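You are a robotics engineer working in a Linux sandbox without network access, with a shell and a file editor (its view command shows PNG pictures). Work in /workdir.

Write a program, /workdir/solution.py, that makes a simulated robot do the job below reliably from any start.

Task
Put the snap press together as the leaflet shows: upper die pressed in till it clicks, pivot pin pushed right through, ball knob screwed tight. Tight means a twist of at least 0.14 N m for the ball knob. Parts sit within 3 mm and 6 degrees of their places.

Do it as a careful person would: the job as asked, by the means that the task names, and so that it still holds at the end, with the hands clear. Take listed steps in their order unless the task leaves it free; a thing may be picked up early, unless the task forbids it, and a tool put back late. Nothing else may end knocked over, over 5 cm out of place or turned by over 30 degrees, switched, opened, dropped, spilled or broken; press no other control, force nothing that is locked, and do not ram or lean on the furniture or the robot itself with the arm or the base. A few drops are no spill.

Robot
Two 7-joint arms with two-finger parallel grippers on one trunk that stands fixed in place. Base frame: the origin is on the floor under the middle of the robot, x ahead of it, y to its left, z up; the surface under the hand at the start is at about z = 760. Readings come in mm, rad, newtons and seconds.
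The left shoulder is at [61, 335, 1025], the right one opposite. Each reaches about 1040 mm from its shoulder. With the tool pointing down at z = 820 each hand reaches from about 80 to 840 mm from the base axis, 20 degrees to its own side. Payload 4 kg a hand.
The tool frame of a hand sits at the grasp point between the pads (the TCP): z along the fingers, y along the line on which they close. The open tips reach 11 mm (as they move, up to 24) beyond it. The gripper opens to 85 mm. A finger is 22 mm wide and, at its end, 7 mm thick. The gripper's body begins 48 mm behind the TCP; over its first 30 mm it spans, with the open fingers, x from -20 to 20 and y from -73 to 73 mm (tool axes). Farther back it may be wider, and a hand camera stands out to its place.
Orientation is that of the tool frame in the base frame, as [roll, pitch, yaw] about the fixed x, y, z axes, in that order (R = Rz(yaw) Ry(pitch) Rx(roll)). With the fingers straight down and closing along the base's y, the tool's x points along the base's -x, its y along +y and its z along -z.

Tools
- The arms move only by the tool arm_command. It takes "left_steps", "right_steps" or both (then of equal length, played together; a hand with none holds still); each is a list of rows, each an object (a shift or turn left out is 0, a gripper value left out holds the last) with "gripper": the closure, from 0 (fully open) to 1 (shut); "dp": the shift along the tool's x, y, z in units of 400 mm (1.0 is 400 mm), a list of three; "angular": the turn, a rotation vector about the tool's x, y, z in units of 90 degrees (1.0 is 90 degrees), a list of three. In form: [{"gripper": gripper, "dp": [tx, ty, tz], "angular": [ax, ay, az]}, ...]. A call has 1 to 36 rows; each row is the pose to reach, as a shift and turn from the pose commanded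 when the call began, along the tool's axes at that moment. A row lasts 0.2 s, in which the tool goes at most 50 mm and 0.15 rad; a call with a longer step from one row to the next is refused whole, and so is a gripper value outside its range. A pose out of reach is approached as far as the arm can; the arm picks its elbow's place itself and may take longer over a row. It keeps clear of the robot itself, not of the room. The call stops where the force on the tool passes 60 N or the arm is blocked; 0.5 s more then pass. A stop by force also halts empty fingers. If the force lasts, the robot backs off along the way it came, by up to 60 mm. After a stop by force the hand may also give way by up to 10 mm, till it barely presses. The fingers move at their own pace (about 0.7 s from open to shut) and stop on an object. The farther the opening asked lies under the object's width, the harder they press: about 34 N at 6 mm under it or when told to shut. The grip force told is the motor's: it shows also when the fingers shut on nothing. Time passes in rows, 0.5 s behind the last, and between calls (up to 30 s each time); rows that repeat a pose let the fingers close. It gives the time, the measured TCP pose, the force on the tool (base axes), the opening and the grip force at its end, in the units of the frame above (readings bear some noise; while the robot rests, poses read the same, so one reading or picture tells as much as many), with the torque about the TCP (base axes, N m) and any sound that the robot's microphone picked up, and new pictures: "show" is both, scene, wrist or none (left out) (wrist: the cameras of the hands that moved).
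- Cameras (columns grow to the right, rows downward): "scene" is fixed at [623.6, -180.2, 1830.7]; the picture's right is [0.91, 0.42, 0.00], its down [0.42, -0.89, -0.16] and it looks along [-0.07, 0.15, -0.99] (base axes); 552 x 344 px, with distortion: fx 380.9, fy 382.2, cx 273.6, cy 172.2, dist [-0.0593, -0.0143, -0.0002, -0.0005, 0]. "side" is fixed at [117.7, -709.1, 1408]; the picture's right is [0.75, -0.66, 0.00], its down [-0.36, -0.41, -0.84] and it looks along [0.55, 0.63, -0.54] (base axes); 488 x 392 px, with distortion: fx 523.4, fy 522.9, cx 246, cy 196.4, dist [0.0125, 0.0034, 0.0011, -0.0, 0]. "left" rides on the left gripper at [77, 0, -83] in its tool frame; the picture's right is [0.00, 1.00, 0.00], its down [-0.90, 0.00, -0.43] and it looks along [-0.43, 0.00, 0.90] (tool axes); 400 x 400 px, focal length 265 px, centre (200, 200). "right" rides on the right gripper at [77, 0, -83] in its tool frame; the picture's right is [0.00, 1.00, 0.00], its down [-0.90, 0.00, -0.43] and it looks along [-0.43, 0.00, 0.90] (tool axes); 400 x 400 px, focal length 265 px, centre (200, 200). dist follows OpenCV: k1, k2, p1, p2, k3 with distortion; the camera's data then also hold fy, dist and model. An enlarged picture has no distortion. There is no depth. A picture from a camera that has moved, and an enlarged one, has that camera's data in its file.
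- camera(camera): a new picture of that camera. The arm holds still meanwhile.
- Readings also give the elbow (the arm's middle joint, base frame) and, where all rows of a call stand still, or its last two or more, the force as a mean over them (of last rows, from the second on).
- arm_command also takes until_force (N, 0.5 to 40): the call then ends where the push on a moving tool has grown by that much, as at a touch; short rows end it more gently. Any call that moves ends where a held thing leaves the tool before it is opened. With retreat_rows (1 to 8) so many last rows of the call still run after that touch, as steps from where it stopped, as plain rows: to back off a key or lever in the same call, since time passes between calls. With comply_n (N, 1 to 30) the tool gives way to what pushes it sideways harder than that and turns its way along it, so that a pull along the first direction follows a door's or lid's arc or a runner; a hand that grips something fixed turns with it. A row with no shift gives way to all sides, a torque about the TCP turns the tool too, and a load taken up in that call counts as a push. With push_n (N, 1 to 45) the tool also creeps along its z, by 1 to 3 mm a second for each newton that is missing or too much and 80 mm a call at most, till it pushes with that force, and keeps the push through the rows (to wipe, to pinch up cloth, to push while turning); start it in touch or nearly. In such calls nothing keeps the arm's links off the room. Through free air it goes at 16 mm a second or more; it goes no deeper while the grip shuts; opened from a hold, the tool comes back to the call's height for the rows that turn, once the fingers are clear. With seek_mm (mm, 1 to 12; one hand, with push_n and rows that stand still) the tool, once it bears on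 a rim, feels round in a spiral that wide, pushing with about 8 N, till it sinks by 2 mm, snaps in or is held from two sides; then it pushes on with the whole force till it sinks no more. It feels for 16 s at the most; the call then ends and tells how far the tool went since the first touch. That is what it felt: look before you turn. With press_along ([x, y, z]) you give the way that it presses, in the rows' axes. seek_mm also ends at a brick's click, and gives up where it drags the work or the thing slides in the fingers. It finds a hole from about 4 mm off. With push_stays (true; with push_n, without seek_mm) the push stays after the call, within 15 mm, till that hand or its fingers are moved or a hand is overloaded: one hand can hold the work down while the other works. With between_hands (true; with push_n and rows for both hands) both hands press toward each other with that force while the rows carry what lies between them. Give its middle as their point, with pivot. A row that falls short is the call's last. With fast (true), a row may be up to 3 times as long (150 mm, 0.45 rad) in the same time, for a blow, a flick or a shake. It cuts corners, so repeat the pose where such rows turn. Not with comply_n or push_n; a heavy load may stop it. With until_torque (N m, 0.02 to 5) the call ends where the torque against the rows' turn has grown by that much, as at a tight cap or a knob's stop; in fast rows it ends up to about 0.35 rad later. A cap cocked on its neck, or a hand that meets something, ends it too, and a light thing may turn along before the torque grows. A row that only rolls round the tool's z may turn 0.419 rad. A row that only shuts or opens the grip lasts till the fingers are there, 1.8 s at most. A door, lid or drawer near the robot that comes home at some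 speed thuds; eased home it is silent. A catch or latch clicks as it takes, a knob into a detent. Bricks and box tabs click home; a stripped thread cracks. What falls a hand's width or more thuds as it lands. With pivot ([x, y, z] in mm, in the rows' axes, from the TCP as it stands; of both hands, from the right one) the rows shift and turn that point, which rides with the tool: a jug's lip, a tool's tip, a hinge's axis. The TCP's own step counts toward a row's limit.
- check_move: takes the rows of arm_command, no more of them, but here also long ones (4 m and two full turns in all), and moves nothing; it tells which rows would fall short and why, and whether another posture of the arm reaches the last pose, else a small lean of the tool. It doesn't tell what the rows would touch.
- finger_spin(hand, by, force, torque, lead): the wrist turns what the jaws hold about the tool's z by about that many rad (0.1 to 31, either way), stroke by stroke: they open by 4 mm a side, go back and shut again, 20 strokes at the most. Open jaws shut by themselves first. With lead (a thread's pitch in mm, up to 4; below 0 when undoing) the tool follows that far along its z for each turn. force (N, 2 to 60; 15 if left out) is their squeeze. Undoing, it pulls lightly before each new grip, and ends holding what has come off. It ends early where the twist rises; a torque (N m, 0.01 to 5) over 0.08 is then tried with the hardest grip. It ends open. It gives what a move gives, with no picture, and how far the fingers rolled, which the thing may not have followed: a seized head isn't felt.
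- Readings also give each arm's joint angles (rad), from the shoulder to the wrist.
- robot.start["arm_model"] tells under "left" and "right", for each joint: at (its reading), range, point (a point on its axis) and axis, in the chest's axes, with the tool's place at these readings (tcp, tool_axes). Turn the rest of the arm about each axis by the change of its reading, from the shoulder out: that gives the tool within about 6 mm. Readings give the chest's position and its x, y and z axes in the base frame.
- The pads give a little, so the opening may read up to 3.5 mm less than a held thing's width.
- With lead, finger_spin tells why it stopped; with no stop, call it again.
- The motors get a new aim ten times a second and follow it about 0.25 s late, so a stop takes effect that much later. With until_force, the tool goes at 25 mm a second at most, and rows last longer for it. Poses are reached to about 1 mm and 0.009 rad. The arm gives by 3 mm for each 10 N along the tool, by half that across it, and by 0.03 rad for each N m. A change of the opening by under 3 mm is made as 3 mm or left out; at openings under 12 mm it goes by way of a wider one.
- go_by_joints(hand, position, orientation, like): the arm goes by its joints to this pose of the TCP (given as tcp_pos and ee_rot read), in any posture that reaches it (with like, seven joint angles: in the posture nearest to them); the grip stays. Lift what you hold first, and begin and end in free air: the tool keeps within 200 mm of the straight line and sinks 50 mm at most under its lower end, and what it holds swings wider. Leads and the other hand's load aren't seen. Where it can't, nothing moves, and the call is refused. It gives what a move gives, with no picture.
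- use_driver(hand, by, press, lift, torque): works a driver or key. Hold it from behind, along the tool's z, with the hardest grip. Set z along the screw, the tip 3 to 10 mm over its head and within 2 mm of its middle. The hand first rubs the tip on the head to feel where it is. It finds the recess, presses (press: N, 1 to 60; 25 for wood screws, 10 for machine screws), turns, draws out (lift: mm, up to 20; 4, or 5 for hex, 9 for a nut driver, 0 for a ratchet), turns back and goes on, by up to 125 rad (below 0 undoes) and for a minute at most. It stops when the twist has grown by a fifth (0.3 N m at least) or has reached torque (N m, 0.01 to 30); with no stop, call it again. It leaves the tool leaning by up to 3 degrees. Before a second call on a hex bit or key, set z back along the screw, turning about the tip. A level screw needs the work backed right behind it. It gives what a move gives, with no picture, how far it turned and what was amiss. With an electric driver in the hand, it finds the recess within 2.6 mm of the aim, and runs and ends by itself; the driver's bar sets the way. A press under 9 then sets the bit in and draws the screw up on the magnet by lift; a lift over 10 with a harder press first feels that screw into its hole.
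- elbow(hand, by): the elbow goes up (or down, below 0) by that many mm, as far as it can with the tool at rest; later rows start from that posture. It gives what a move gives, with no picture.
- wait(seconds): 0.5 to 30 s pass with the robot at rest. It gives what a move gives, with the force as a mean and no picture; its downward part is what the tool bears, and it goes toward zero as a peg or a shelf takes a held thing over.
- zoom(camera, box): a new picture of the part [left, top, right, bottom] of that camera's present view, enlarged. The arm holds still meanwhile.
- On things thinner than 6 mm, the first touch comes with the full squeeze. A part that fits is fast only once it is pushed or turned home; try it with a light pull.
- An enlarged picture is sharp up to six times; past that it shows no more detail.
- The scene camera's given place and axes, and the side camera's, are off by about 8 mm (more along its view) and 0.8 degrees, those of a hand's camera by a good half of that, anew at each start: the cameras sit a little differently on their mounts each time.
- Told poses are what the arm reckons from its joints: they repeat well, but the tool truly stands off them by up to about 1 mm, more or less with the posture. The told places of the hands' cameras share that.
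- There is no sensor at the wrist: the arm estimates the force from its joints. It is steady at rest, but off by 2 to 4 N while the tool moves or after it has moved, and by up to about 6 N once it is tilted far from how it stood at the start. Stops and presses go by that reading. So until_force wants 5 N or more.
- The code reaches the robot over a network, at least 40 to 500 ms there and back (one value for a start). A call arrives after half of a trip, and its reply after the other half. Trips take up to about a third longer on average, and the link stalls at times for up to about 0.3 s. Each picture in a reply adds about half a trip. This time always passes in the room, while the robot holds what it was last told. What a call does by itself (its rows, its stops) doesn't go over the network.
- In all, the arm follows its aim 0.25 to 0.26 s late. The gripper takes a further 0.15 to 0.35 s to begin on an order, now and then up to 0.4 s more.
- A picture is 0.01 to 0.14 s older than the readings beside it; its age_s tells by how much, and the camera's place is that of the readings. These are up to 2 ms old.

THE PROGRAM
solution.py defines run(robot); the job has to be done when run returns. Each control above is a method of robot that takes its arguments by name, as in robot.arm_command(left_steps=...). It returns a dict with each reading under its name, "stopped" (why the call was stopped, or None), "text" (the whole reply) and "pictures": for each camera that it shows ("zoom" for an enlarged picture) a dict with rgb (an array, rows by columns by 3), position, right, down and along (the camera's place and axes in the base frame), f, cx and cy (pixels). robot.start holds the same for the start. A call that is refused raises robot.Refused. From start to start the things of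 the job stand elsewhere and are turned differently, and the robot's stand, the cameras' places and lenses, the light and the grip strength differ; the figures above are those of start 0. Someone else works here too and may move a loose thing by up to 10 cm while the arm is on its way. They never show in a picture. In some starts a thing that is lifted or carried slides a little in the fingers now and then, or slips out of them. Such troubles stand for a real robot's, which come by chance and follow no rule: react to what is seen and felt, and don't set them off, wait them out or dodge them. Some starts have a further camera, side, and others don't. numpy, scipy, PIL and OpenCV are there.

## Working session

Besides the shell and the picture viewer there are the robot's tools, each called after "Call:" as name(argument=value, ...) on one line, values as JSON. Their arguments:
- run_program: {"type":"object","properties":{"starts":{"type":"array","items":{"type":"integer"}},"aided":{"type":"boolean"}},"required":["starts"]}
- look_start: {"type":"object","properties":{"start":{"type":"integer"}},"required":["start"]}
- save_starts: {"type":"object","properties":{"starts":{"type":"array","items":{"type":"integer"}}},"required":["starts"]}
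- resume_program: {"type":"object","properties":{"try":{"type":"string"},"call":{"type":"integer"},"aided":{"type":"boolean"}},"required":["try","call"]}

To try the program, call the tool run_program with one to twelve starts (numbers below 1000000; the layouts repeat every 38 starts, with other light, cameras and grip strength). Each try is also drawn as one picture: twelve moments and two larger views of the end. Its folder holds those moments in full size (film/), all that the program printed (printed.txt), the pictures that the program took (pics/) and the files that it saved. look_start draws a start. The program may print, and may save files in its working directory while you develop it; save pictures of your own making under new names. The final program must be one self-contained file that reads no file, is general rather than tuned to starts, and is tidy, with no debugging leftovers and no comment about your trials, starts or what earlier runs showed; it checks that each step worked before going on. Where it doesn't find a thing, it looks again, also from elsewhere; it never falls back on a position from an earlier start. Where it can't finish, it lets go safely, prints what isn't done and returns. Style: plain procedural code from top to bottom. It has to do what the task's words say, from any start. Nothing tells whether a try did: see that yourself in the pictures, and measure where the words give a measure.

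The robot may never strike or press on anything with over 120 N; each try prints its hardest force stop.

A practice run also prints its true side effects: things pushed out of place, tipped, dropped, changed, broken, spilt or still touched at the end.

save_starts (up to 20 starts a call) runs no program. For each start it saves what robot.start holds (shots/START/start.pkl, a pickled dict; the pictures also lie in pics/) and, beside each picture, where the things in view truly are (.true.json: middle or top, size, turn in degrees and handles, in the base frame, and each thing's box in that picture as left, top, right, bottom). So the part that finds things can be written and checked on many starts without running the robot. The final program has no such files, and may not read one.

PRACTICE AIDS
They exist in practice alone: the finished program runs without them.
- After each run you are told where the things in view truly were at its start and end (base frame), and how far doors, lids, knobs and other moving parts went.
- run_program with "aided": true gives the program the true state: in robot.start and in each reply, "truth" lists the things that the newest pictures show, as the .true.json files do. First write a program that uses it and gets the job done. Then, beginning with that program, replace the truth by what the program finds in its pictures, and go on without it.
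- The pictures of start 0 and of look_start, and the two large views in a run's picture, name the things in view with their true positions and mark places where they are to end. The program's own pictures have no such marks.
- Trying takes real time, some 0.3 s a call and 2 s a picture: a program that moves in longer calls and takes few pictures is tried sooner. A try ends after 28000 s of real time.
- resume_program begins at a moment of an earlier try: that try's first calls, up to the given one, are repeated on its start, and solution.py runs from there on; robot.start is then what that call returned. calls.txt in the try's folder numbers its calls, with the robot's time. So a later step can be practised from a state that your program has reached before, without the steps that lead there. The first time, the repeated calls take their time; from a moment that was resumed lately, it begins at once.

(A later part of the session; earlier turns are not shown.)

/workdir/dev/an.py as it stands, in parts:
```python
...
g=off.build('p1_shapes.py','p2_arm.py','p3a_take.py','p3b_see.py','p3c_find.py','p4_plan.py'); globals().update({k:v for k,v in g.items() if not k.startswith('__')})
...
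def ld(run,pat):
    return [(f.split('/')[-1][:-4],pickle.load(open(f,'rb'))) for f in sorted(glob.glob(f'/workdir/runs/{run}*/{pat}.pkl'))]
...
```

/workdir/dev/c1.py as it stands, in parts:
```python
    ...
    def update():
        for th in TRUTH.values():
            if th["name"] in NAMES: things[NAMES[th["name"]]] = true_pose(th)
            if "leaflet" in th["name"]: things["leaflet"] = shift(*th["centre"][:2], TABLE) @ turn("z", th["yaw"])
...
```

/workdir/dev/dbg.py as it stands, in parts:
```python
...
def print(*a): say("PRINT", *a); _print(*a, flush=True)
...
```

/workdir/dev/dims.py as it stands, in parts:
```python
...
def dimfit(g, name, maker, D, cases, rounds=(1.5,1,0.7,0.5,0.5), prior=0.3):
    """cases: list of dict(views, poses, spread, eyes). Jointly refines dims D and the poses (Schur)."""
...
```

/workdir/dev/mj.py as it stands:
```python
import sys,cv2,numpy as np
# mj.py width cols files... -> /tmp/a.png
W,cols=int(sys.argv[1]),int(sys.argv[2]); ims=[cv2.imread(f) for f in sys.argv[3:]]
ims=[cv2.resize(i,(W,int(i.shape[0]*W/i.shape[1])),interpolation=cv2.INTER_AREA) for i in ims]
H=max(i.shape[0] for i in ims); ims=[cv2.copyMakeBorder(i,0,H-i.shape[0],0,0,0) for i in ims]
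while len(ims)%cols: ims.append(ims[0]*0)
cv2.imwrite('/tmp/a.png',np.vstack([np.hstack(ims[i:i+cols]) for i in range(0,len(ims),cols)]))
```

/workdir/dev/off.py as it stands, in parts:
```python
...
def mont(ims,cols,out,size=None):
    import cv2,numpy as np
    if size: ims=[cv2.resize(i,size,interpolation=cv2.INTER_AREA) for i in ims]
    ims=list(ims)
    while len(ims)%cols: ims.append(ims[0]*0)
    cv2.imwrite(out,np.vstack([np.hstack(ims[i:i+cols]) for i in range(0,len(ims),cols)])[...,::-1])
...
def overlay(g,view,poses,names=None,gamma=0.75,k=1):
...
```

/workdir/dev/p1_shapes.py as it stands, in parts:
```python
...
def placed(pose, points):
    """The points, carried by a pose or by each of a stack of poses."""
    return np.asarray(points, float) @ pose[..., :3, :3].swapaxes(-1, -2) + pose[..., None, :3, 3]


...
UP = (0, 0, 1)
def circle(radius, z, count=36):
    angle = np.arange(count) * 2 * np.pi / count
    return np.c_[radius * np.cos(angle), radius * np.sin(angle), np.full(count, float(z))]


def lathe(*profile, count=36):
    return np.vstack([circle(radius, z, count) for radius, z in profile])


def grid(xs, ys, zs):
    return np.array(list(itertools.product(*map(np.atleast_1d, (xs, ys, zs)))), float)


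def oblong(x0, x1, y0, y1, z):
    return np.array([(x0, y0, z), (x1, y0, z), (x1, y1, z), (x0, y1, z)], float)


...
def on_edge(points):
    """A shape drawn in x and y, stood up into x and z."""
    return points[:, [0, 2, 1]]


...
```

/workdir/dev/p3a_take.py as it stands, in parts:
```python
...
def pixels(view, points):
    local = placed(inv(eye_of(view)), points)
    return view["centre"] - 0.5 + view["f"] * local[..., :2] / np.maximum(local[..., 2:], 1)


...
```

```bash
cd /workdir/runs; show(){ awk -F'[][ ]' -v a=$2 -v b=$3 '$2>=a && $2<=b' 034_start$1/log.txt | cut -c1-${4:-230}; echo; }; show 53 896 1130;  show 57 1197 1405 | head -20; show 79 680 1480
```

```text
[896 1723s]  grip left lever 30.0 -> 22.0 [ 0.8  3.7 -3.6]
[931 1795s]  v26_m_lever moved [ 1.86 -0.86 -0.78] [-0.1 -0.1 -0. ] sup [0.88 0.95 0.9 ] [0.88 0.96 0.87] frame moved [ 0.5 -0.6] 
[945 1815s]  ease l went 18.6 short 3.95 F [ 0.44  2.28 -1.4 ]
[966 1848s]  v27_m_lever moved [ 0.82 -0.04 -0.02] [-0.  -0.1  0.2] sup [0.94 0.95 0.88] [0.83 0.95 0.9 ] frame moved [ 0.1 -0.1] 
[980 1866s]  ease l went 17.4 short 4.68 F [ 2.33  4.87 -0.2 ]
[1001 1904s]  v28_m_lever moved [-0.62  0.07  0.07] [-0.2  0.2 -0.2] sup [0.91 0.95 0.91] [0.82 0.96 0.88] frame moved [ 0.  -0.1] 
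[1032 1945s]  v29_m_lever moved [-0.02 -0.38 -0.39] [ 0.2 -0.1  0.4] sup [0.9  0.92] [0.73 0.82] frame moved [-0.  -0.7] 
[1032 1945s]  check lever -0.40 d[ 0.11  0.35 -0.4 ] tilt[-0.1 -0.2] yaw 0.5 truth [629.0, 64.0, 974.0] y-54.0 t0
[1032 1945s] ===== pin
[1047 1965s]  v30_r_pin [805.5 -98.3 777.7] z[-0.76 -0.65  0.01] sup 0.97 truth [805.0, -98.0, 778.0] y-51.0 t90
[1047 1965s]  examine pin [ 805. -100.  778.] True
[1047 1965s]  plan right head slope 57 cost 2.5 4
[1059 1982s]  last_look right pin [ 0.13 -0.43 -0.05]
[1067 1988s]  grip right pin 26.8 -> 18.0 [ 0.8 -0.6  0.8]
[1094 2039s]  v31_m_pin moved [-0.78  0.26  0.34] [-0.1  0.3 -0. ] sup [0.93 0.91 0.97] [0.88 0.82 0.89] frame moved [-0.2  1.9] lever d[ 0.11  0.35 -0.4 ] tilt[-0.1 -0.2] yaw 0.5 [0.   1.   0.44]
[1101 2046s]  frame_given -4.35 [ 2.3   0.41 -0.6 ]
[1103 2050s]  frame_given -5.03 [ 1.48  0.15 -0.8 ]
[1105 2054s]  frame_given -4.92 [ 1.42  0.07 -0.  ]
[1107 2059s]  frame_given -4.03 [ 1.22 -0.53 -0.2 ]
[1108 2063s]  ease r went 8.0 short 1.54 F [ 0.24 -3.04  0.5 ]
[1117 2076s]  v32_m_pin moved [-0.14 -0.68  1.09] [ 0.4 -0.3  0. ] sup [1.   0.98] [0.76 0.87] frame moved [ 0.4 -0.9] lever d[ 0.11  0.35 -0.4 ] tilt[-0.1 -0.2] yaw 0.5 [0.91 0.89]
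[1117 2076s]  check pin 0.24 d[-0.39 -0.93  0.24] tilt[-0.3 -0.4] yaw -0.0 truth [678.0, -7.0, 968.0] y-55.0 t91
[1117 2076s] ===== knob

[1197 2138s]  frame_given -4.45 [ 0.73 -2.9   3.12]
[1211 2161s]  v42_m_pin moved [ 0.26 -0.28 -0.85] [ 0.1  0.6 -0. ] sup [0.98 0.96] [0.74 0.91] frame moved [0.3 0.4] lever d[-0.65 -0.12  0.25] tilt[-0.4  0.1] yaw 0.1 [0.89 0.79]
[1211 2161s]  check pin 0.36 d[ 0.42 -0.81  0.36] tilt[ 0.2 -0.2] yaw -0.2 truth [471.0, -81.0, 968.0] y-82.0 t91
[1211 2161s] ===== knob
[1221 2175s]  v43_r_knob [670.8 101.5 804.4] z[ 0. -0.  1.] sup 0.97 truth [669.0, 102.0, 804.0] y-90.0 t0
[1221 2175s]  examine knob [672. 103. 804.] True
[1221 2176s]  plan left 90 slope 89 cost 0.1 18
[1227 2184s]  last_look left knob [-0.13  0.95 -0.44]
[1236 2191s]  grip left knob 44.4 -> 35.2 [0.5 0.3 2.2]
[1272 2246s]  v44_m_knob moved [-0.71 -0.   -1.36] [ 0.7  2.2 -0.1] sup [0.83 0.92 0.98] [0.81 0.   0.  ] frame moved [0.7 0.3] lever d[-1.09 -0.65 -0.09] tilt[-0.  -0.4] yaw 0.5 [0.87 0.97 0.93]
[1293 2270s]  v45_m_knob moved [0.13 0.8  0.55] [-0.6 -0.2 -0.1] sup [1. 1.] [0.81 0.81] frame moved [ 0.2 -0. ] lever d[-0.5  -0.61 -0.09] tilt[-0.  -0.3] yaw 0.3 [0.95 0.85]
[1293 2270s]  check knob 8.07 d[-0.7   0.32  8.07] tilt[-0.2  0.4] yaw -0.0 truth [448.0, 103.0, 1005.0] y-112.0 t0
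[1293 2270s] ===== finish
[1303 2285s]  v46_m_pin moved [-2.02 -0.12  1.7 ] [ 0.2 -0.9  0. ] sup [0.98 0.97] [0.85 0.76] frame moved [-0.8 -0.3] lever d[-0.5  -0.61 -0.09] tilt[-0.  -0.3] yaw 0.3 [0.91 0.86]
[1303 2285s]  check pin 1.04 d[-0.51 -1.02  1.04] tilt[-0.3 -0.4] yaw -0.2 truth [470.0, -80.0, 968.0] y-83.0 t91
[1303 2285s]  strokes left 90 0.3
[1303 2285s]  strokes left 90 0.3
[1303 2285s]  strokes left 75 0.5
[1303 2286s]  strokes left 75 0.5
[1303 2286s]  strokes left 60 1.0
[687 1227s]  v24_m_upperdie moved [ 0.04  0.31 -0.11] [-0.1  0.3  0. ] sup [0.97 0.97] [0.95 0.91] frame moved [0.3 0.1] 
[687 1227s]  check upper die -0.24 d[-0.18  0.25 -0.24] tilt[0.3 0.1] yaw 0.5 truth [589.0, 48.0, 860.0] y-166.0 t180
[687 1227s] ===== lever
[696 1253s]  v25_r_lever [ 446.3 -217.7  784.3] z[ 0.04 -0.02  1.  ] sup 0.91 truth [447.0, -216.0, 785.0] y62.0 t0
[696 1253s]  examine lever [ 448. -220.  777.] True
[696 1254s]  plan right -95 slope 69 cost 0.5 32
[700 1264s]  last_look right lever [-0.27 -1.03  0.27]
[706 1271s]  hold_down left 10 False [-0.6 -0.3 -0.6] slope 89
[707 1273s]  grip right lever 20.1 -> 12.0 [ 1.7 -0.7 -0.9]
[709 1278s]  STOPPED arm_command stopped in row 5 (right hand): the held thing left the tool; the commanded pose is now the measured one
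[709 1278s] PRINT lever: the lever slipped out of the fingers
[709 1278s] ===== recover
[736 1315s]  v26_m_upperdie moved [ 0.28  0.33 -0.01] [-0.1 -0.1  0.1] sup [0.94 1.  ] [0.94 1.  ] frame moved [0.4 0.2] 
[736 1315s]  check upper die -0.28 d[-0.16  0.34 -0.28] tilt[0.3 0.1] yaw 0.5 truth [589.0, 48.0, 860.0] y-166.0 t180
[736 1315s] ===== lever
[745 1338s]  v27_r_lever [ 445.9 -215.7  784.9] z[-0.1   0.06  0.99] sup 0.92 truth [445.0, -215.0, 785.0] y62.0 t0
[745 1338s]  examine lever [ 446. -218.  777.] True
[745 1339s]  plan right -95 slope 68 cost 0.5 36
[751 1349s]  last_look right lever [ 0.39 -0.82 -0.17]
[760 1357s]  hold_down left 10 False [-1.2  1.2 -0.3] slope 89
[761 1359s]  grip right lever 20.1 -> 12.0 [-1.4  1.3  0. ]
[798 1467s]  v28_m_lever moved [-0.83 -0.26 -0.72] [ 0.6  0.6 -0.3] sup [0.75 0.9  0.83] [0.51 0.56 0.66] frame moved [ 0.2 -0.4] 
[803 1478s]  ease r went 0.5 short 2.13 F [-1.2   1.21 -0.1 ]
[819 1535s]  v29_m_lever moved [-0.15  0.09 -0.43] [-0.1  2.4  0.2] sup [0.72 0.9  0.87] [0.59 0.61 0.65] frame moved [-0.2  0.1] 
[831 1559s]  ease r went 5.3 short 1.51 F [-2.57  0.8   1.4 ]
[833 1571s]  ease r went 16.0 short 7.42 F [-1.8  -1.35  0.4 ]
[852 1617s]  v30_m_lever moved [-1.28 -0.01 -2.68] [-0.  18.7  0.2] sup [0.74 0.89 0.85] [0.71 0.54 0.82] frame moved [-0.3  0.7] 
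[864 1641s]  ease r went 4.0 short 2.00 F [-2.19  1.03  2.3 ]
[870 1651s]  ease r went 4.4 short 1.70 F [-3.9  -0.21  0.4 ]
[872 1661s]  ease r went 14.1 short 9.68 F [-1.53  1.59  0.5 ]
[874 1664s]  TEXT heard: thud, thud
[874 1664s] PRINT lever: the lever didn't go in
[874 1664s] ===== recover
[908 1730s]  v31_m_upperdie moved [0.13 0.12 0.  ] [-0.  -0.1  0.1] sup [0.97 0.99] [1.   0.93] frame moved [0.  0.1] 
[908 1730s]  check upper die -0.30 d[ 0.06  0.36 -0.3 ] tilt[0.3 0.1] yaw 0.5 truth [589.0, 48.0, 860.0] y-166.0 t180
[908 1730s] ===== lever
[952 1810s]  v32_m_lever moved [-1.27 -0.16 -0.62] [ 1.  17.5 -1.8] sup [0.92 0.82 0.96] [0.91 0.78 0.75] frame moved [-0.7  0.1] 
[965 1828s]  ease r went 21.1 short 1.70 F [-1.14  1.72  0.6 ]
[988 1864s]  v33_m_lever moved [ 6.08  0.67 -0.64] [ 0.  -0.4  0.7] sup [0.72 0.82] [0.99 0.83] frame moved [-0.2 -0.1] 
[996 1876s]  v34_m_lever moved [-0.22  0.02 -0.17] [ 0.3 -0.2  0.4] sup [0.42 0.78 0.98 0.86] [0.9  0.83 0.9  0.93] frame moved [0.6 0. ] 
[996 1876s]  check lever -0.32 d[-0.55  0.21 -0.32] tilt[-0.1 -0.3] yaw 0.4 truth [589.0, 52.0, 974.0] y-94.0 t0
[996 1876s] ===== pin
[1004 1888s]  v35_r_pin [ 616.7 -182.1  775.1] z[-1.   -0.04  0.09] sup 0.70 truth [616.0, -181.0, 778.0] y-85.0 t90
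[1009 1895s]  v36_r_pin [ 617.1 -181.4  777.6] z[-1.   -0.08 -0.03] sup 0.69 truth [616.0, -181.0, 778.0] y-85.0 t90
[1009 1895s]  examine pin [ 618. -185.  767.] False
[1020 1906s]  v37_survey fra[587  18 872] lea[955  53 892] kno[761 155 804] rac[755 199 773] res[ 460 -217  768] lower die:NONE spring:NONE ram:NONE upper die:NONE lever:NONE
[1020 1906s]  novelties [array([749., 245.]), array([755., 199.])]
[1028 1919s]  v38_r_pin None truth [616.0, -181.0, 778.0] y-85.0 t90
[1031 1928s]  v39_r_pin None truth [616.0, -181.0, 778.0] y-85.0 t90
[1031 1928s]  examine pin [749. 245. 785.] False
[1033 1931s]  v40_r_pin None truth [616.0, -181.0, 778.0] y-85.0 t90
[1035 1935s]  v41_r_pin [727.4 205.5 769.4] z[ 0.11 -0.99  0.12] sup 0.51 truth [616.0, -181.0, 778.0] y-85.0 t90
[1043 1944s]  v42_r_pin None truth [616.0, -181.0, 778.0] y-85.0 t90
[1043 1944s]  examine pin [755. 199. 785.] False
[1052 1959s]  v43_r_pin [ 616.8 -181.4  777.4] z[-1.   -0.08 -0.03] sup 0.81 truth [616.0, -181.0, 778.0] y-85.0 t90
[1052 1959s]  examine pin [ 619. -181.  778.] True
[1052 1959s]  plan left head slope 58 cost 1.4 13
[1064 1975s]  last_look left pin [ 1.22 -0.2   0.06]
[1072 1981s]  grip left pin 26.7 -> 17.7 [ 1.4 -1.3  2.1]
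[1100 2023s]  v44_m_pin moved [ 0.6  -0.02 -1.15] [-0.3  1.4 -0.4] sup [0.99 0.82 0.97] [0.7  0.98 0.89] frame moved [0.5 0.4] lever d[-0.55  0.21 -0.32] tilt[-0.1 -0.3] yaw 0.4 [0.   0.52 0.89]
[1107 2028s]  frame_given -0.71 [1.49 0.22 2.2 ]
[1109 2031s]  frame_given -0.89 [ 1.68 -0.87  2.4 ]
[1110 2034s]  ease l went 7.9 short 2.49 F [ 0.48 -5.88  4.4 ]
[1123 2058s]  v45_m_pin moved [-0.43  0.33  0.29] [ 0.2  0.6 -0.1] sup [0.92 0.94 0.92] [0.68 0.8  0.63] frame moved [0.3 0. ] lever d[-0.55  0.21 -0.32] tilt[-0.1 -0.3] yaw 0.4 [0.   0.8  0.58]
[1130 2065s]  frame_given -1.34 [-0.24  0.58  1.6 ]
[1132 2068s]  frame_given -1.27 [-0.53 -0.84  2.3 ]
[1133 2073s]  ease l went 6.7 short 3.34 F [-3.39 -5.38  3.  ]
[1148 2103s]  v46_m_pin moved [ 0.22 -0.26 -0.66] [-0.   1.  -0.2] sup [0.96 0.97 0.88] [0.72 0.82 0.75] frame moved [-0.1 -0.6] lever d[-0.55  0.21 -0.32] tilt[-0.1 -0.3] yaw 0.4 [0.   0.84 0.34]
[1155 2110s]  frame_given -0.80 [0.52 1.14 1.6 ]
[1157 2113s]  frame_given -0.74 [ 1.12 -0.21  0.8 ]
[1158 2116s]  ease l went 8.1 short 2.54 F [-1.22 -6.22  2.5 ]
[1161 2119s] PRINT pin: the pin didn't go in
[1161 2119s] ===== recover
[1200 2180s]  v47_m_lever moved [-0.42  0.09 -0.48] [ 0.1 -0.3  0.8] sup [0.95 0.77] [0.83 0.77] frame moved [-0.4 -0.2] 
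[1200 2180s]  check lever -0.93 d[-0.52  0.46 -0.93] tilt[-0.4 -0.4] yaw 1.1 truth [588.0, 53.0, 974.0] y-93.0 t0
[1200 2180s] ===== pin
[1231 2225s]  REFUSED go_by_joints it found no way there; nothing moved
[1231 2225s]  REFUSED go_by_joints it found no way there; nothing moved
[1231 2225s]  REFUSED go_by_joints it found no way there; nothing moved
[1231 2225s]  REFUSED go_by_joints it found no way there; nothing moved
[1231 2225s]  travel failed right
[1241 2242s]  v48_m_pin moved [0.06 0.   0.31] [0.1 4.2 0.3] sup [0.89 0.99 0.85] [0.76 0.87 0.72] frame moved [1.4 0.1] lever d[-0.52  0.46 -0.93] tilt[-0.4 -0.4] yaw 1.1 [0.1  0.7  0.44]
[1247 2248s]  ease l went 2.6 short 1.73 F [1.99 1.56 2.6 ]
[1248 2249s]  frame_given -2.36 [1.99 1.56 2.6 ]
[1250 2252s]  frame_given -4.66 [-0.44  0.57  2.2 ]
[1251 2256s]  ease l went 7.0 short 3.09 F [-3.38 -4.17  3.9 ]
[1260 2273s]  REFUSED go_by_joints it found no way there; nothing moved
[1260 2274s]  REFUSED go_by_joints it found no way there; nothing moved
[1260 2274s]  REFUSED go_by_joints it found no way there; nothing moved
[1260 2274s]  REFUSED go_by_joints it found no way there; nothing moved
[1260 2274s]  travel failed right
[1266 2290s]  v49_m_pin moved [-0.48  0.14 -0.02] [-0.4 -0.1 -0.2] sup [0.95 0.97 0.91] [0.75 0.91 0.79] frame moved [-0.1 -0.2] lever d[-0.52  0.46 -0.93] tilt[-0.4 -0.4] yaw 1.1 [0.29 0.83 0.26]
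[1273 2296s]  frame_given -2.39 [2.31 2.58 1.4 ]
[1275 2299s]  frame_given -3.94 [1.51 1.32 2.1 ]
[1276 2303s]  ease l went 8.1 short 2.32 F [-0.38 -4.14  3.9 ]
[1292 2332s]  v50_m_pin moved [ 0.01 -0.06 -0.01] [-0.3 -0.1 -0.2] sup [0.98 0.95 0.97] [0.63 0.84 0.81] frame moved [-1.   0.2] lever d[-0.52  0.46 -0.93] tilt[-0.4 -0.4] yaw 1.1 [0.33 0.73 0.82]
[1299 2338s]  frame_given -6.94 [1.36 1.91 2.9 ]
[1301 2341s]  frame_given -4.89 [2.3  2.69 2.9 ]
[1302 2344s]  ease l went 7.1 short 3.01 F [ 1.31 -2.61  3.2 ]
[1305 2347s] PRINT pin: the pin didn't go in
[1305 2347s] ===== recover
[1348 2408s]  v51_m_lever moved [-0.52  0.03 -0.06] [0.1 0.  0.3] sup [0.94 0.73] [0.89 0.74] frame moved [-0.1  0.2] 
[1348 2408s]  check lever -1.03 d[-0.94 -0.11 -1.03] tilt[-0.4 -0.5] yaw 1.3 truth [587.0, 53.0, 974.0] y-93.0 t0
[1348 2408s] ===== pin
[1386 2470s]  v52_m_pin moved [ 0.62 -0.59  2.61] [0.7 0.9 0.8] sup [0.89 0.59 0.93] [0.63 0.9  0.76] frame moved [-0.  -0.7] lever d[-0.94 -0.11 -1.03] tilt[-0.4 -0.5] yaw 1.3 [0.   0.74 0.4 ]
[1393 2476s]  frame_given -6.10 [1.11 1.19 2.  ]
[1395 2480s]  frame_given -5.64 [0.58 0.24 1.5 ]
[1397 2485s]  frame_given -5.66 [1.62 1.12 3.2 ]
[1399 2491s]  frame_given -5.87 [1.5  0.11 2.9 ]
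[1414 2512s]  v53_m_pin moved [ 0.22 -1.01  1.16] [-0.1  0.4  0. ] sup [0.94 0.98] [0.78 0.92] frame moved [ 0.5 -0.7] lever d[-0.94 -0.11 -1.03] tilt[-0.4 -0.5] yaw 1.3 [0.77 0.69]
[1414 2512s]  check pin 0.24 d[-0.3  -1.13  0.24] tilt[0.5 0.1] yaw 0.0 truth [579.0, -36.0, 968.0] y-95.0 t91
[1414 2512s] ===== knob
[1432 2537s]  v54_r_knob [761.  152.6 804.3] z[-0.  0.  1.] sup 0.96 truth [760.0, 154.0, 804.0] y-115.0 t0
[1432 2537s]  examine knob [761. 155. 804.] True
[1432 2538s]  plan left 75 slope 74 cost 0.4 14
[1438 2546s]  last_look left knob [ 0.06  0.91 -0.36]
[1449 2555s]  grip left knob 44.1 -> 35.7 [ 2.2 -0.8  2. ]
[1478 2605s]  v55_m_knob moved [ 0.24  0.56 -0.79] [-0.6 -1.  -0.2] sup [1.   1.   0.96] [0.77 0.   0.  ] frame moved [0.5 0.4] lever d[-1.04  0.18 -0.1 ] tilt[-0.  -0.9] yaw 1.3 [0.95 0.88 0.93]
```

```bash
cd /workdir/runs/034_start53; python3 ../../dev/mj.py 1700 1 v21_m_lever.jpg v27_m_lever.jpg
```

```text
(no output)
```

View /tmp/a.png

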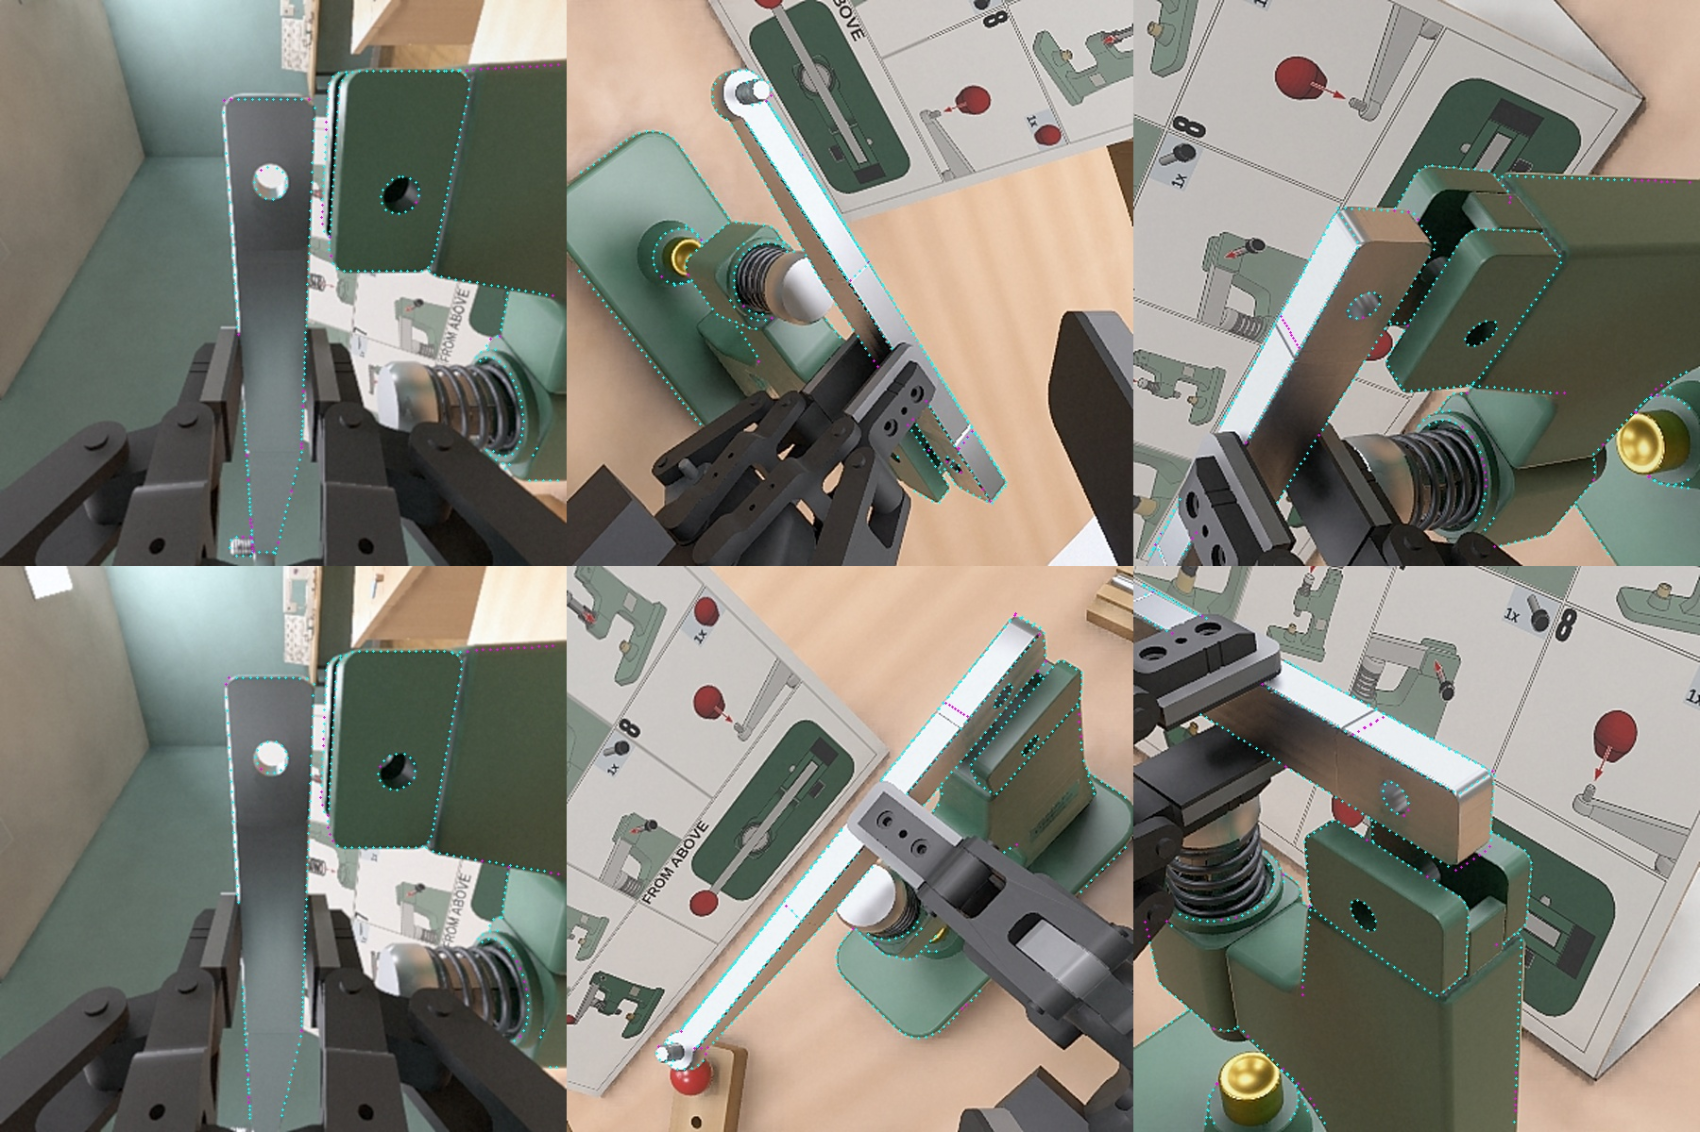

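```bash
cd /workdir/dev; cat dims.py an.py off.py ed.py mj.py feas.py
```

```text
import numpy as np, cv2
def dimfit(g, name, maker, D, cases, rounds=(1.5,1,0.7,0.5,0.5), prior=0.3):
    """cases: list of dict(views, poses, spread, eyes). Jointly refines dims D and the poses (Schur)."""
    G=type('G',(),g); keys=list(D); D=dict(D); D0=dict(D)
    def setm(D):
        sol,lines=maker(type('P',(),D)); g['SHAPES'][name]=g['shape'](sol,lines); return np.vstack(list(sol)+[l for l,_ in lines])
    for reach in rounds:
        V0=setm(D); dV=np.array([(np.vstack((lambda m:list(m[0])+[l for l,_ in m[1]])(maker(type('P',(),{**D,k:D[k]+.01}))))-V0)/.01 for k in keys])
        H=np.eye(len(keys))*prior; b=np.array([D0[k]-D[k] for k in keys])*prior; res=[]
        sol,lines=maker(type('P',(),D)); cuts=np.cumsum([0]+[len(s) for s in sol]+[len(l) for l,_ in lines])
        for c in cases:
            g['eyes'].update(c['eyes']); c.setdefault('expected',c['poses'][name]); axes=c.get('axes',g['shift'](*g['middle_of'](name,c['expected'])))
            c['poses']=g['fit'](c['views'],c['poses'],{name:(axes,c['spread'],c['expected'])},(reach,))
            P=c['poses'][name]; rows=[];e=[];w=[]
            for v in c['views']:
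                pts,ways=g['outline'](name,c['poses'],v,3)
                if len(pts)<4: continue
                s,nr,sz=g['across'](v,pts,ways); off,cl=g['nearest_edges'](v,s,nr,max(2,round(reach/np.median(sz))))
                eye=g['eye_of'](v); N=np.c_[nr,-(nr*(s+.5-v['centre'])).sum(1)/v['f']]@eye[:3,:3].T
                L=g['placed'](np.linalg.inv(P),pts); W=ways@P[:3,:3]; rel=V0[None]-L[:,None]; t=(rel*W[:,None]).sum(-1); d=np.linalg.norm(rel-t[...,None]*W[:,None],axis=-1)
                ia=np.where(t<=0,d,9).argmin(1); ib=np.where(t>0,d,9).argmin(1); r=np.arange(len(L)); u=(-t[r,ia]/(t[r,ib]-t[r,ia]+1e-9))[:,None]
                J=((dV[:,ia]*(1-u)+dV[:,ib]*u)*(N@P[:3,:3])).sum(-1).T
                loc=N@axes[:3,:3]; rows.append(np.c_[J,loc,np.radians(np.cross(g['placed'](np.linalg.inv(axes),pts),loc))]); e.append(off*sz); w.append(cl/(.3+sz)**2/(1+(off*sz/(.3*reach))**2))
            if not rows: continue
            A=np.vstack(rows);e=np.concatenate(e);w=np.concatenate(w);k=len(keys); M=A.T@(A*w[:,None]); q=A.T@(w*e)
            B=np.linalg.inv(M[k:,k:]+np.diag(c['spread']**-2.0)); H+=M[:k,:k]-M[:k,k:]@B@M[k:,:k]; b+=q[:k]-M[:k,k:]@B@q[k:]; res.append(np.median(abs(e)))
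        for k,x in zip(keys,np.linalg.solve(H,b)): D[k]+=x
    setm(D); sd=np.sqrt(np.diag(np.linalg.inv(H)))
    print(name,' '.join('%s=%.2f(%.2f)'%(k,D[k],s) for k,s in zip(keys,sd)),'res %.2f'%np.median(res)); return D
def makers(g):
    lathe,circle,grid,on_edge,oblong=[g[k] for k in 'lathe circle grid on_edge oblong'.split()]; UP=(0,0,1)
    return {
 'lower die':(lambda p:([lathe((p.r-p.c0,p.z),(p.r,p.z+p.c0),(p.r,p.top-p.c),(p.r-p.c,p.top)),lathe((p.s-p.sc,0),(p.s,p.sc),(p.s,p.z))],[(circle(p.lr,p.top),UP)]),dict(r=12,z=14,c0=.6,c=.6,top=31,s=4.5,sc=.8,lr=11.3)),
 'upper die':(lambda p:([lathe((p.r-p.c0,0),(p.r,p.c0),(p.r,p.z-p.c),(p.r-p.c,p.z)),lathe((p.s,p.z),(p.s,p.top-p.sc),(p.t,p.top))],[(circle(p.lr,p.z),UP),(circle(p.t,p.top),UP)]),dict(r=11,z=15,c0=.7,c=.7,top=25,s=3.8,sc=1.5,t=2.8,lr=10.3)),
 'spring':(lambda p:([lathe((p.r-1.3,p.z0),(p.r,p.z0+1.3),(p.r,p.top-1.3),(p.r-1.3,p.top))],[]),dict(r=15.5,z0=0,top=32)),
 'ram':(lambda p:([lathe((p.r-p.c0,p.z),(p.r,p.z+p.c0),(p.r,p.top-p.c),(p.r-p.c,p.top)),grid((-p.s,p.s),(-p.s,p.s),(0,p.z))],[(circle(p.lr,p.top),UP)]),dict(r=16.5,z=80,c0=1.5,c=1.5,top=93,s=8,lr=15.2)),
 'knob':(lambda p:([lathe((p.n,0),*[(p.r*np.cos(a),p.z+p.r*np.sin(a)) for a in np.radians(np.linspace(-30,88,15))])],[]),dict(r=18,z=19,n=10.5)),
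 'pin':(lambda p:([lathe((p.r-.7,0),(p.r,.7),(p.r,p.top-p.c),(p.r-p.c,p.top)),lathe((p.t,-p.l),(p.s,-p.l+p.sc),(p.s,0))],[]),dict(r=9,top=12,c=.7,s=3.8,t=2.3,l=38,sc=2.7)),
 'lever':(lambda p:([on_edge(np.array([(x,z,y) for x,z in [(p.h,11),(p.h,-p.b),(-p.k,-p.b),(-178,p.e),(-178,11)] for y in (-p.w,p.w)])),
     lathe((p.br-1.5,p.b0),(p.br,p.b0+1.5),(p.br,p.b1-1),(p.br-1,p.b1))+(-p.x,0,0),lathe((p.s,p.b1),(p.s,p.top-1),(p.s-.8,p.top))+(-p.x,0,0)],
     [(oblong(-178,p.h-1,-p.lw,p.lw,11),UP),(on_edge(circle(p.hr,p.w))+(0,0,p.hz),(0,1,0)),(on_edge(circle(p.hr,-p.w))+(0,0,p.hz),(0,-1,0))]),
     dict(h=19,b=11,k=105,e=0,w=6,br=9,b0=-1,b1=11,x=185,s=4,top=23,lw=5.7,hr=4.5,hz=0))}
import sys,glob,pickle,numpy as np
sys.path.insert(0,'/workdir/dev'); import off
g=off.build('p1_shapes.py','p2_arm.py','p3a_take.py','p3b_see.py','p3c_find.py','p4_plan.py'); globals().update({k:v for k,v in g.items() if not k.startswith('__')})
np.set_printoptions(precision=2,suppress=True,linewidth=200)
def ld(run,pat):
    return [(f.split('/')[-1][:-4],pickle.load(open(f,'rb'))) for f in sorted(glob.glob(f'/workdir/runs/{run}*/{pat}.pkl'))]
def amt(P): return np.r_[P[:3,3],np.degrees(rotation_of(P))]
def use(d):
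    for k in ('eyes','things','fitted','held'): g[k].clear(); g[k].update(d[k])
import sys,glob,pickle,json,os
def build(*files):
    src="".join(open('/workdir/dev/'+f).read() for f in files); open('/tmp/sol_%d.py'%os.getpid(),'w').write(src)
    g={}; exec(compile(src,'/tmp/sol_%d.py'%os.getpid(),'exec'),g); return g
def sets():
    return {int(f.split('start')[1].split('/')[0]):f for f in sorted(glob.glob('/workdir/runs/02[345]_start*/views.pkl'))}
def load(n): return pickle.load(open(sets()[n],'rb'))
def mont(ims,cols,out,size=None):
    import cv2,numpy as np
    if size: ims=[cv2.resize(i,size,interpolation=cv2.INTER_AREA) for i in ims]
    ims=list(ims)
    while len(ims)%cols: ims.append(ims[0]*0)
    cv2.imwrite(out,np.vstack([np.hstack(ims[i:i+cols]) for i in range(0,len(ims),cols)])[...,::-1])
def prep(g,n):
    import numpy as np
    V=load(n)
    g['eyes'].update(scene=np.eye(4),left=np.eye(4),right=np.eye(4))
    for k,v in V.items():
        for w in (v if isinstance(v,list) else [v]):
            if isinstance(w,dict) and 'rgb' in w: w.setdefault('nudge',np.eye(4))
    T={g['NAMES'][k]:g['true_pose'](t) for k,t in V['truth'].items() if k in g['NAMES']}
    for k,t in V['truth'].items():
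        if 'leaflet' in k: T['leaflet']=g['shift'](*t['centre'][:2],760)@g['turn']('z',t['yaw'])
    return V,T
def overlay(g,view,poses,names=None,gamma=0.75,k=1):
    import numpy as np,cv2
    im=(255*(view['rgb']/255.)**gamma).astype(np.uint8).copy()
    if k!=1: im=cv2.resize(im,None,fx=k,fy=k,interpolation=cv2.INTER_CUBIC)
    for name in names or poses:
        P,W=g['outline'](name,poses,view)
        if len(P)==0: continue
        s,nr,sz=g['across'](view,P,W); ok=g['edge_gaps'](view,s,nr)[0]<1+0.4/sz
        for p,o in zip((s+0.5)*k-0.5,ok): cv2.circle(im,(int(round(p[0])),int(round(p[1]))),1 if k>1 else 0,(0,255,255) if o else (255,0,255),-1)
    return im
def sub(f,a,b):
    f='/workdir/dev/'+f; s=open(f).read(); assert s.count(a)==1,(f,a,s.count(a)); open(f,'w').write(s.replace(a,b))
def between(f,a,b,new):
    f='/workdir/dev/'+f; s=open(f).read(); i=s.index(a); j=s.index(b,i) if b else len(s); open(f,'w').write(s[:i]+new+s[j:])
import sys,cv2,numpy as np
# mj.py width cols files... -> /tmp/a.png
W,cols=int(sys.argv[1]),int(sys.argv[2]); ims=[cv2.imread(f) for f in sys.argv[3:]]
ims=[cv2.resize(i,(W,int(i.shape[0]*W/i.shape[1])),interpolation=cv2.INTER_AREA) for i in ims]
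H=max(i.shape[0] for i in ims); ims=[cv2.copyMakeBorder(i,0,H-i.shape[0],0,0,0) for i in ims]
while len(ims)%cols: ims.append(ims[0]*0)
cv2.imwrite('/tmp/a.png',np.vstack([np.hstack(ims[i:i+cols]) for i in range(0,len(ims),cols)]))
import sys,json,glob,pickle,time,numpy as np
sys.path.insert(0,'/workdir/dev'); import off
g=off.build('p1_shapes.py','p2_arm.py','p3a_take.py','p3b_see.py','p4_plan.py','x0.py'); G=type('G',(),g)
shift,turn=g['shift'],g['turn']
V=off.load(40)
def setup(n):
    T={}
    for f in glob.glob(f'/workdir/shots/{n}/**/*.true.json',recursive=True):
        d=json.load(open(f))
        for t in (d if isinstance(d,list) else d.get('things',[])): T[t['name']]=t
    s=pickle.load(open(f'/workdir/shots/{n}/start.pkl','rb'))
    g['link'].update(V['link'],left_opening=30,right_opening=30)
    for h in ('left','right'):
        g['arms'][h]=g['load_arm'](V['arm_model'][h],np.array(V['chest'])); g['arms'][h]['parked']=g['posture'](h)
    th=g['things']; th.clear(); g['fitted'].clear(); g['held'].clear()
    for k,t in T.items():
        if k in g['NAMES']: th[g['NAMES'][k]]=g['true_pose'](t)
        if k=='lever rest': th['rest']=shift(*t['centre'][:2],760)@turn('z',t['yaw'])
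        if 'leaflet' in k: th['leaflet']=shift(*t['centre'][:2],760)@turn('z',t['yaw'])
        if k=='press lever' and t['tilt']>60: th['lever']=shift(*t['centre'][:2],0)@turn('z',t['yaw'])@g['laid']('lever',turn('x',90))
        if k=='press lever' and 0<t['tilt']<60: th['lever']=g['raised'](th['lever'],8)
    if 'ram' not in th: return False
    y=T['square ram']['yaw']
    th['rack']=shift(*(th['ram'][:2,3]+th['knob'][:2,3])/2,760)@turn('z',y)
    if 'leaflet' not in th: th['leaflet']=shift(*th['ram'][:2,3],760)@turn('z',y)@shift(80,230,0)
    th['cradle']=shift(*th['pin'][:2,3],760)@turn('z',g['heading'](th['pin']@g['FLAT']))@shift(x=21)
    g['link']['places']=np.array([g['middle_of'](k,th[k])[:2] for k in th if k!='leaflet'])
    return True
def desc(name,grip): 
    p=grip['pose']; return '%s/%d%s'%(grip['zone'],round(np.degrees(np.arcsin(-p[2,2]))),'f' if p[2,0]<-0.01 else '')
def way(h,a,b):
    t=time.time(); w=g['find_way'](h,a,b,g['scene']())
    if w is None: return '[NOWAY]'
    stops=[s for x,y in zip(w,w[1:]) for s in g['short_swings'](h,x,y)]
    P=g['forward'](g['arms'][h],stops)[0]@g['held'][h][1]
    return '[%d/%d h%d %.0fs]'%(len(w)-1,len(stops),np.median(P[:,2,3])-760,time.time()-t)
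if __name__=='__main__':
  inv=np.linalg.inv
  for n in map(int,sys.argv[1:]):
    if not setup(n): continue
    out=[]; t0=time.time()
    for name in g['SEATS']:
        on=g['onward_costs'](name); relay=min(c.min() for c in on.values())+g['RELAY']; d=name[:3]+':'; g['held'].clear()
        for _ in range(6):
            if not g['held']:
                plans=g['plan_fetch'](name,g['things'][name],on,relay)
                if not plans: d+='NONE(seat %s)'%[round(float(on[h].min()),1) for h in on]; break
                c,h,grip,path,q=plans[0]; pose=inv(g['things'].pop(name))@path[2]; d+='%s %s %.1f'%(h[0],desc(name,grip),c)
                g['held'][h]=(name,inv(pose),grip['width']); g['link'][h+'_opening']=grip['width']; q=g['exact_postures'](h,path[-1],q[None])[0]
            c,path,q2=g['plan_seat'](h,name,g['present_grip'](h))
            m=g['plan_meeting'](h,on,min(c,relay))
            if m:
                d+=way(h,q,m[1]); z=g['middle_of'](name,m[0]@g['held'][h][1])[2]-760
                g['held'].clear(); h=g['OTHER'][h]; grip,pose,q=m[2:]; d+=' >%s %s z%d'%(h[0],desc(name,grip),z); g['held'][h]=(name,inv(pose),grip['width']); g['link'][h+'_opening']=grip['width']
                q=g['exact_postures'](h,m[0]@inv(inv(m[0])@m[0])@np.eye(4) if 0 else g['forward'](g['arms'][h],q)[0][0]@shift(z=55),q[None])[0]
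            elif c<relay: d+=way(h,q,q2)+' seat %.1f'%c; break
            else:
                c,path,q2=g['plan_rest'](h,on); g['things'][name]=path[1]@g['held'][h][1]; g['held'].clear(); relay+=3*g['RELAY']; d+=' RELAY%s %.0f '%(path[1][:2,3].round(),c)
        else: d+=' FAIL'
        out.append(d); g['held'].clear(); g['link'].update(left_opening=30,right_opening=30)
        g['things'].pop(name,None); g['fitted'][name]=g['SEATS'][name]
    c,p,q,h=min(((*g['plan_strokes'](h,k),h) for h in ('left','right') for k in g['GRIPS']['knob']),key=lambda x:x[0]); p=p[1]; out.append('scr:%s %d %.1f'%(h[0],round(np.degrees(np.arcsin(-p[2,2]))),c))
    spot=g['before_seat']('pin',5)@shift(z=12); out.append('poke %s'%[round(float(g['plan_touch'](h,[spot],g['robot_balls'](h))[0]),1) for h in ('left','right')])
    print(n,' | '.join(out),'%.0fs'%(time.time()-t0),flush=True)
```

```bash
cd /workdir/dev; cat > d2.py <<'E'
from an import *
import dims
def mk(p):
    r=p.cr
    side=[(p.h-r+r*np.sin(a),11-r+r*np.cos(a)) for a in np.radians([0,45,90])]+[(p.h-r+r*np.sin(a),-p.b+r+r*np.cos(a)) for a in np.radians([90,135,180])]+[(-p.k,-p.b),(-178,p.e),(-178,11)]
    return ([on_edge(np.array([(x,z,y) for x,z in side for y in (-p.w,p.w)])),
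     lathe((p.br-1.5,p.b0),(p.br,p.b0+1.5),(p.br,p.b1-1),(p.br-1,p.b1))+(-p.x,0,0),lathe((p.s,p.b1),(p.s,p.top-1),(p.s-.8,p.top))+(-p.x,0,0)],
     [(oblong(-p.k2,-p.seam,-p.lw,p.lw,11),UP),(oblong(-p.seam,p.lh,-p.lw,p.lw,11),UP),(on_edge(circle(p.hr,p.w))+(0,0,p.hz),(0,1,0)),(on_edge(circle(p.hr,-p.w))+(0,0,p.hz),(0,-1,0))])
cases=[]
for tag,d in ld('034','*m_lever'):
    if d['held']: cases.append(dict(views=d['views'],poses=d['poses'],eyes=d['eyes'],spread=np.array([3,3,3,3,3,3.])))
print(len(cases))
D=dims.dimfit(g,'lever',mk,dict(h=19.3,b=10.5,k=105,k2=105,e=0,w=5.8,br=8.6,b0=.5,b1=11,x=184.8,s=3.85,top=23,lw=5.6,hr=4.2,hz=0,seam=15.8,lh=18.3,cr=1.5),cases[:22],rounds=(1.5,1,0.7,0.5,0.5),prior=1)
E
time python3 d2.py
```

```text
25
lever h=19.96(0.08) b=10.54(0.03) k=105.05(0.61) k2=104.64(0.13) e=0.31(0.13) w=5.65(0.01) br=8.69(0.06) b0=0.63(0.15) b1=11.08(0.16) x=184.96(0.10) s=3.82(0.06) top=22.83(0.16) lw=5.60(0.01) hr=4.46(0.05) hz=0.02(0.07) seam=16.42(0.08) lh=18.14(0.09) cr=2.80(0.14) res 0.13
real	0m6.419s
user	0m6.246s
sys	0m0.476s
```

```bash
cd /workdir/dev; cat > d3.py <<'E'
from an import *
import dims,cv2,off
def mk(p):
    return ([grid((p.x0,p.x1),(-7,7),(197,p.z))],[(oblong(p.x0,p.x1,-7,7,p.z),UP)])
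cases=[];ims=[]
for tag,d in ld('034','*m_lever'):
    if d['held']:
        P=dict(d['poses']);P['stop']=P['frame']
        cases.append(dict(views=d['views'][2:],poses=P,eyes=d['eyes'],spread=np.full(6,.01),axes=P['frame']))
cases=[c for c in cases if c['views']]
D=dims.dimfit(g,'stop',mk,dict(x0=105.5,x1=111,z=208),cases[:22],rounds=(2.5,2,1.5,1,0.7,0.5,0.5),prior=.1)
for c in cases[:24:2]:
    g['eyes'].update(c['eyes']); v=c['views'][0]; im=off.overlay(g,v,c['poses'],['stop'],0.6,3)
    s=(pixels(v,placed(c['poses']['frame'],[(100,0,210)]))[0]*3).astype(int).clip(170,1030); ims.append(im[s[1]-170:s[1]+170,s[0]-170:s[0]+170])
off.mont(ims,4,'/tmp/a.png')
E
time python3 d3.py
```

```text
stop x0=105.99(0.08) x1=111.40(0.05) z=210.74(0.09) res 0.22
real	0m1.396s
user	0m1.566s
sys	0m0.145s
```

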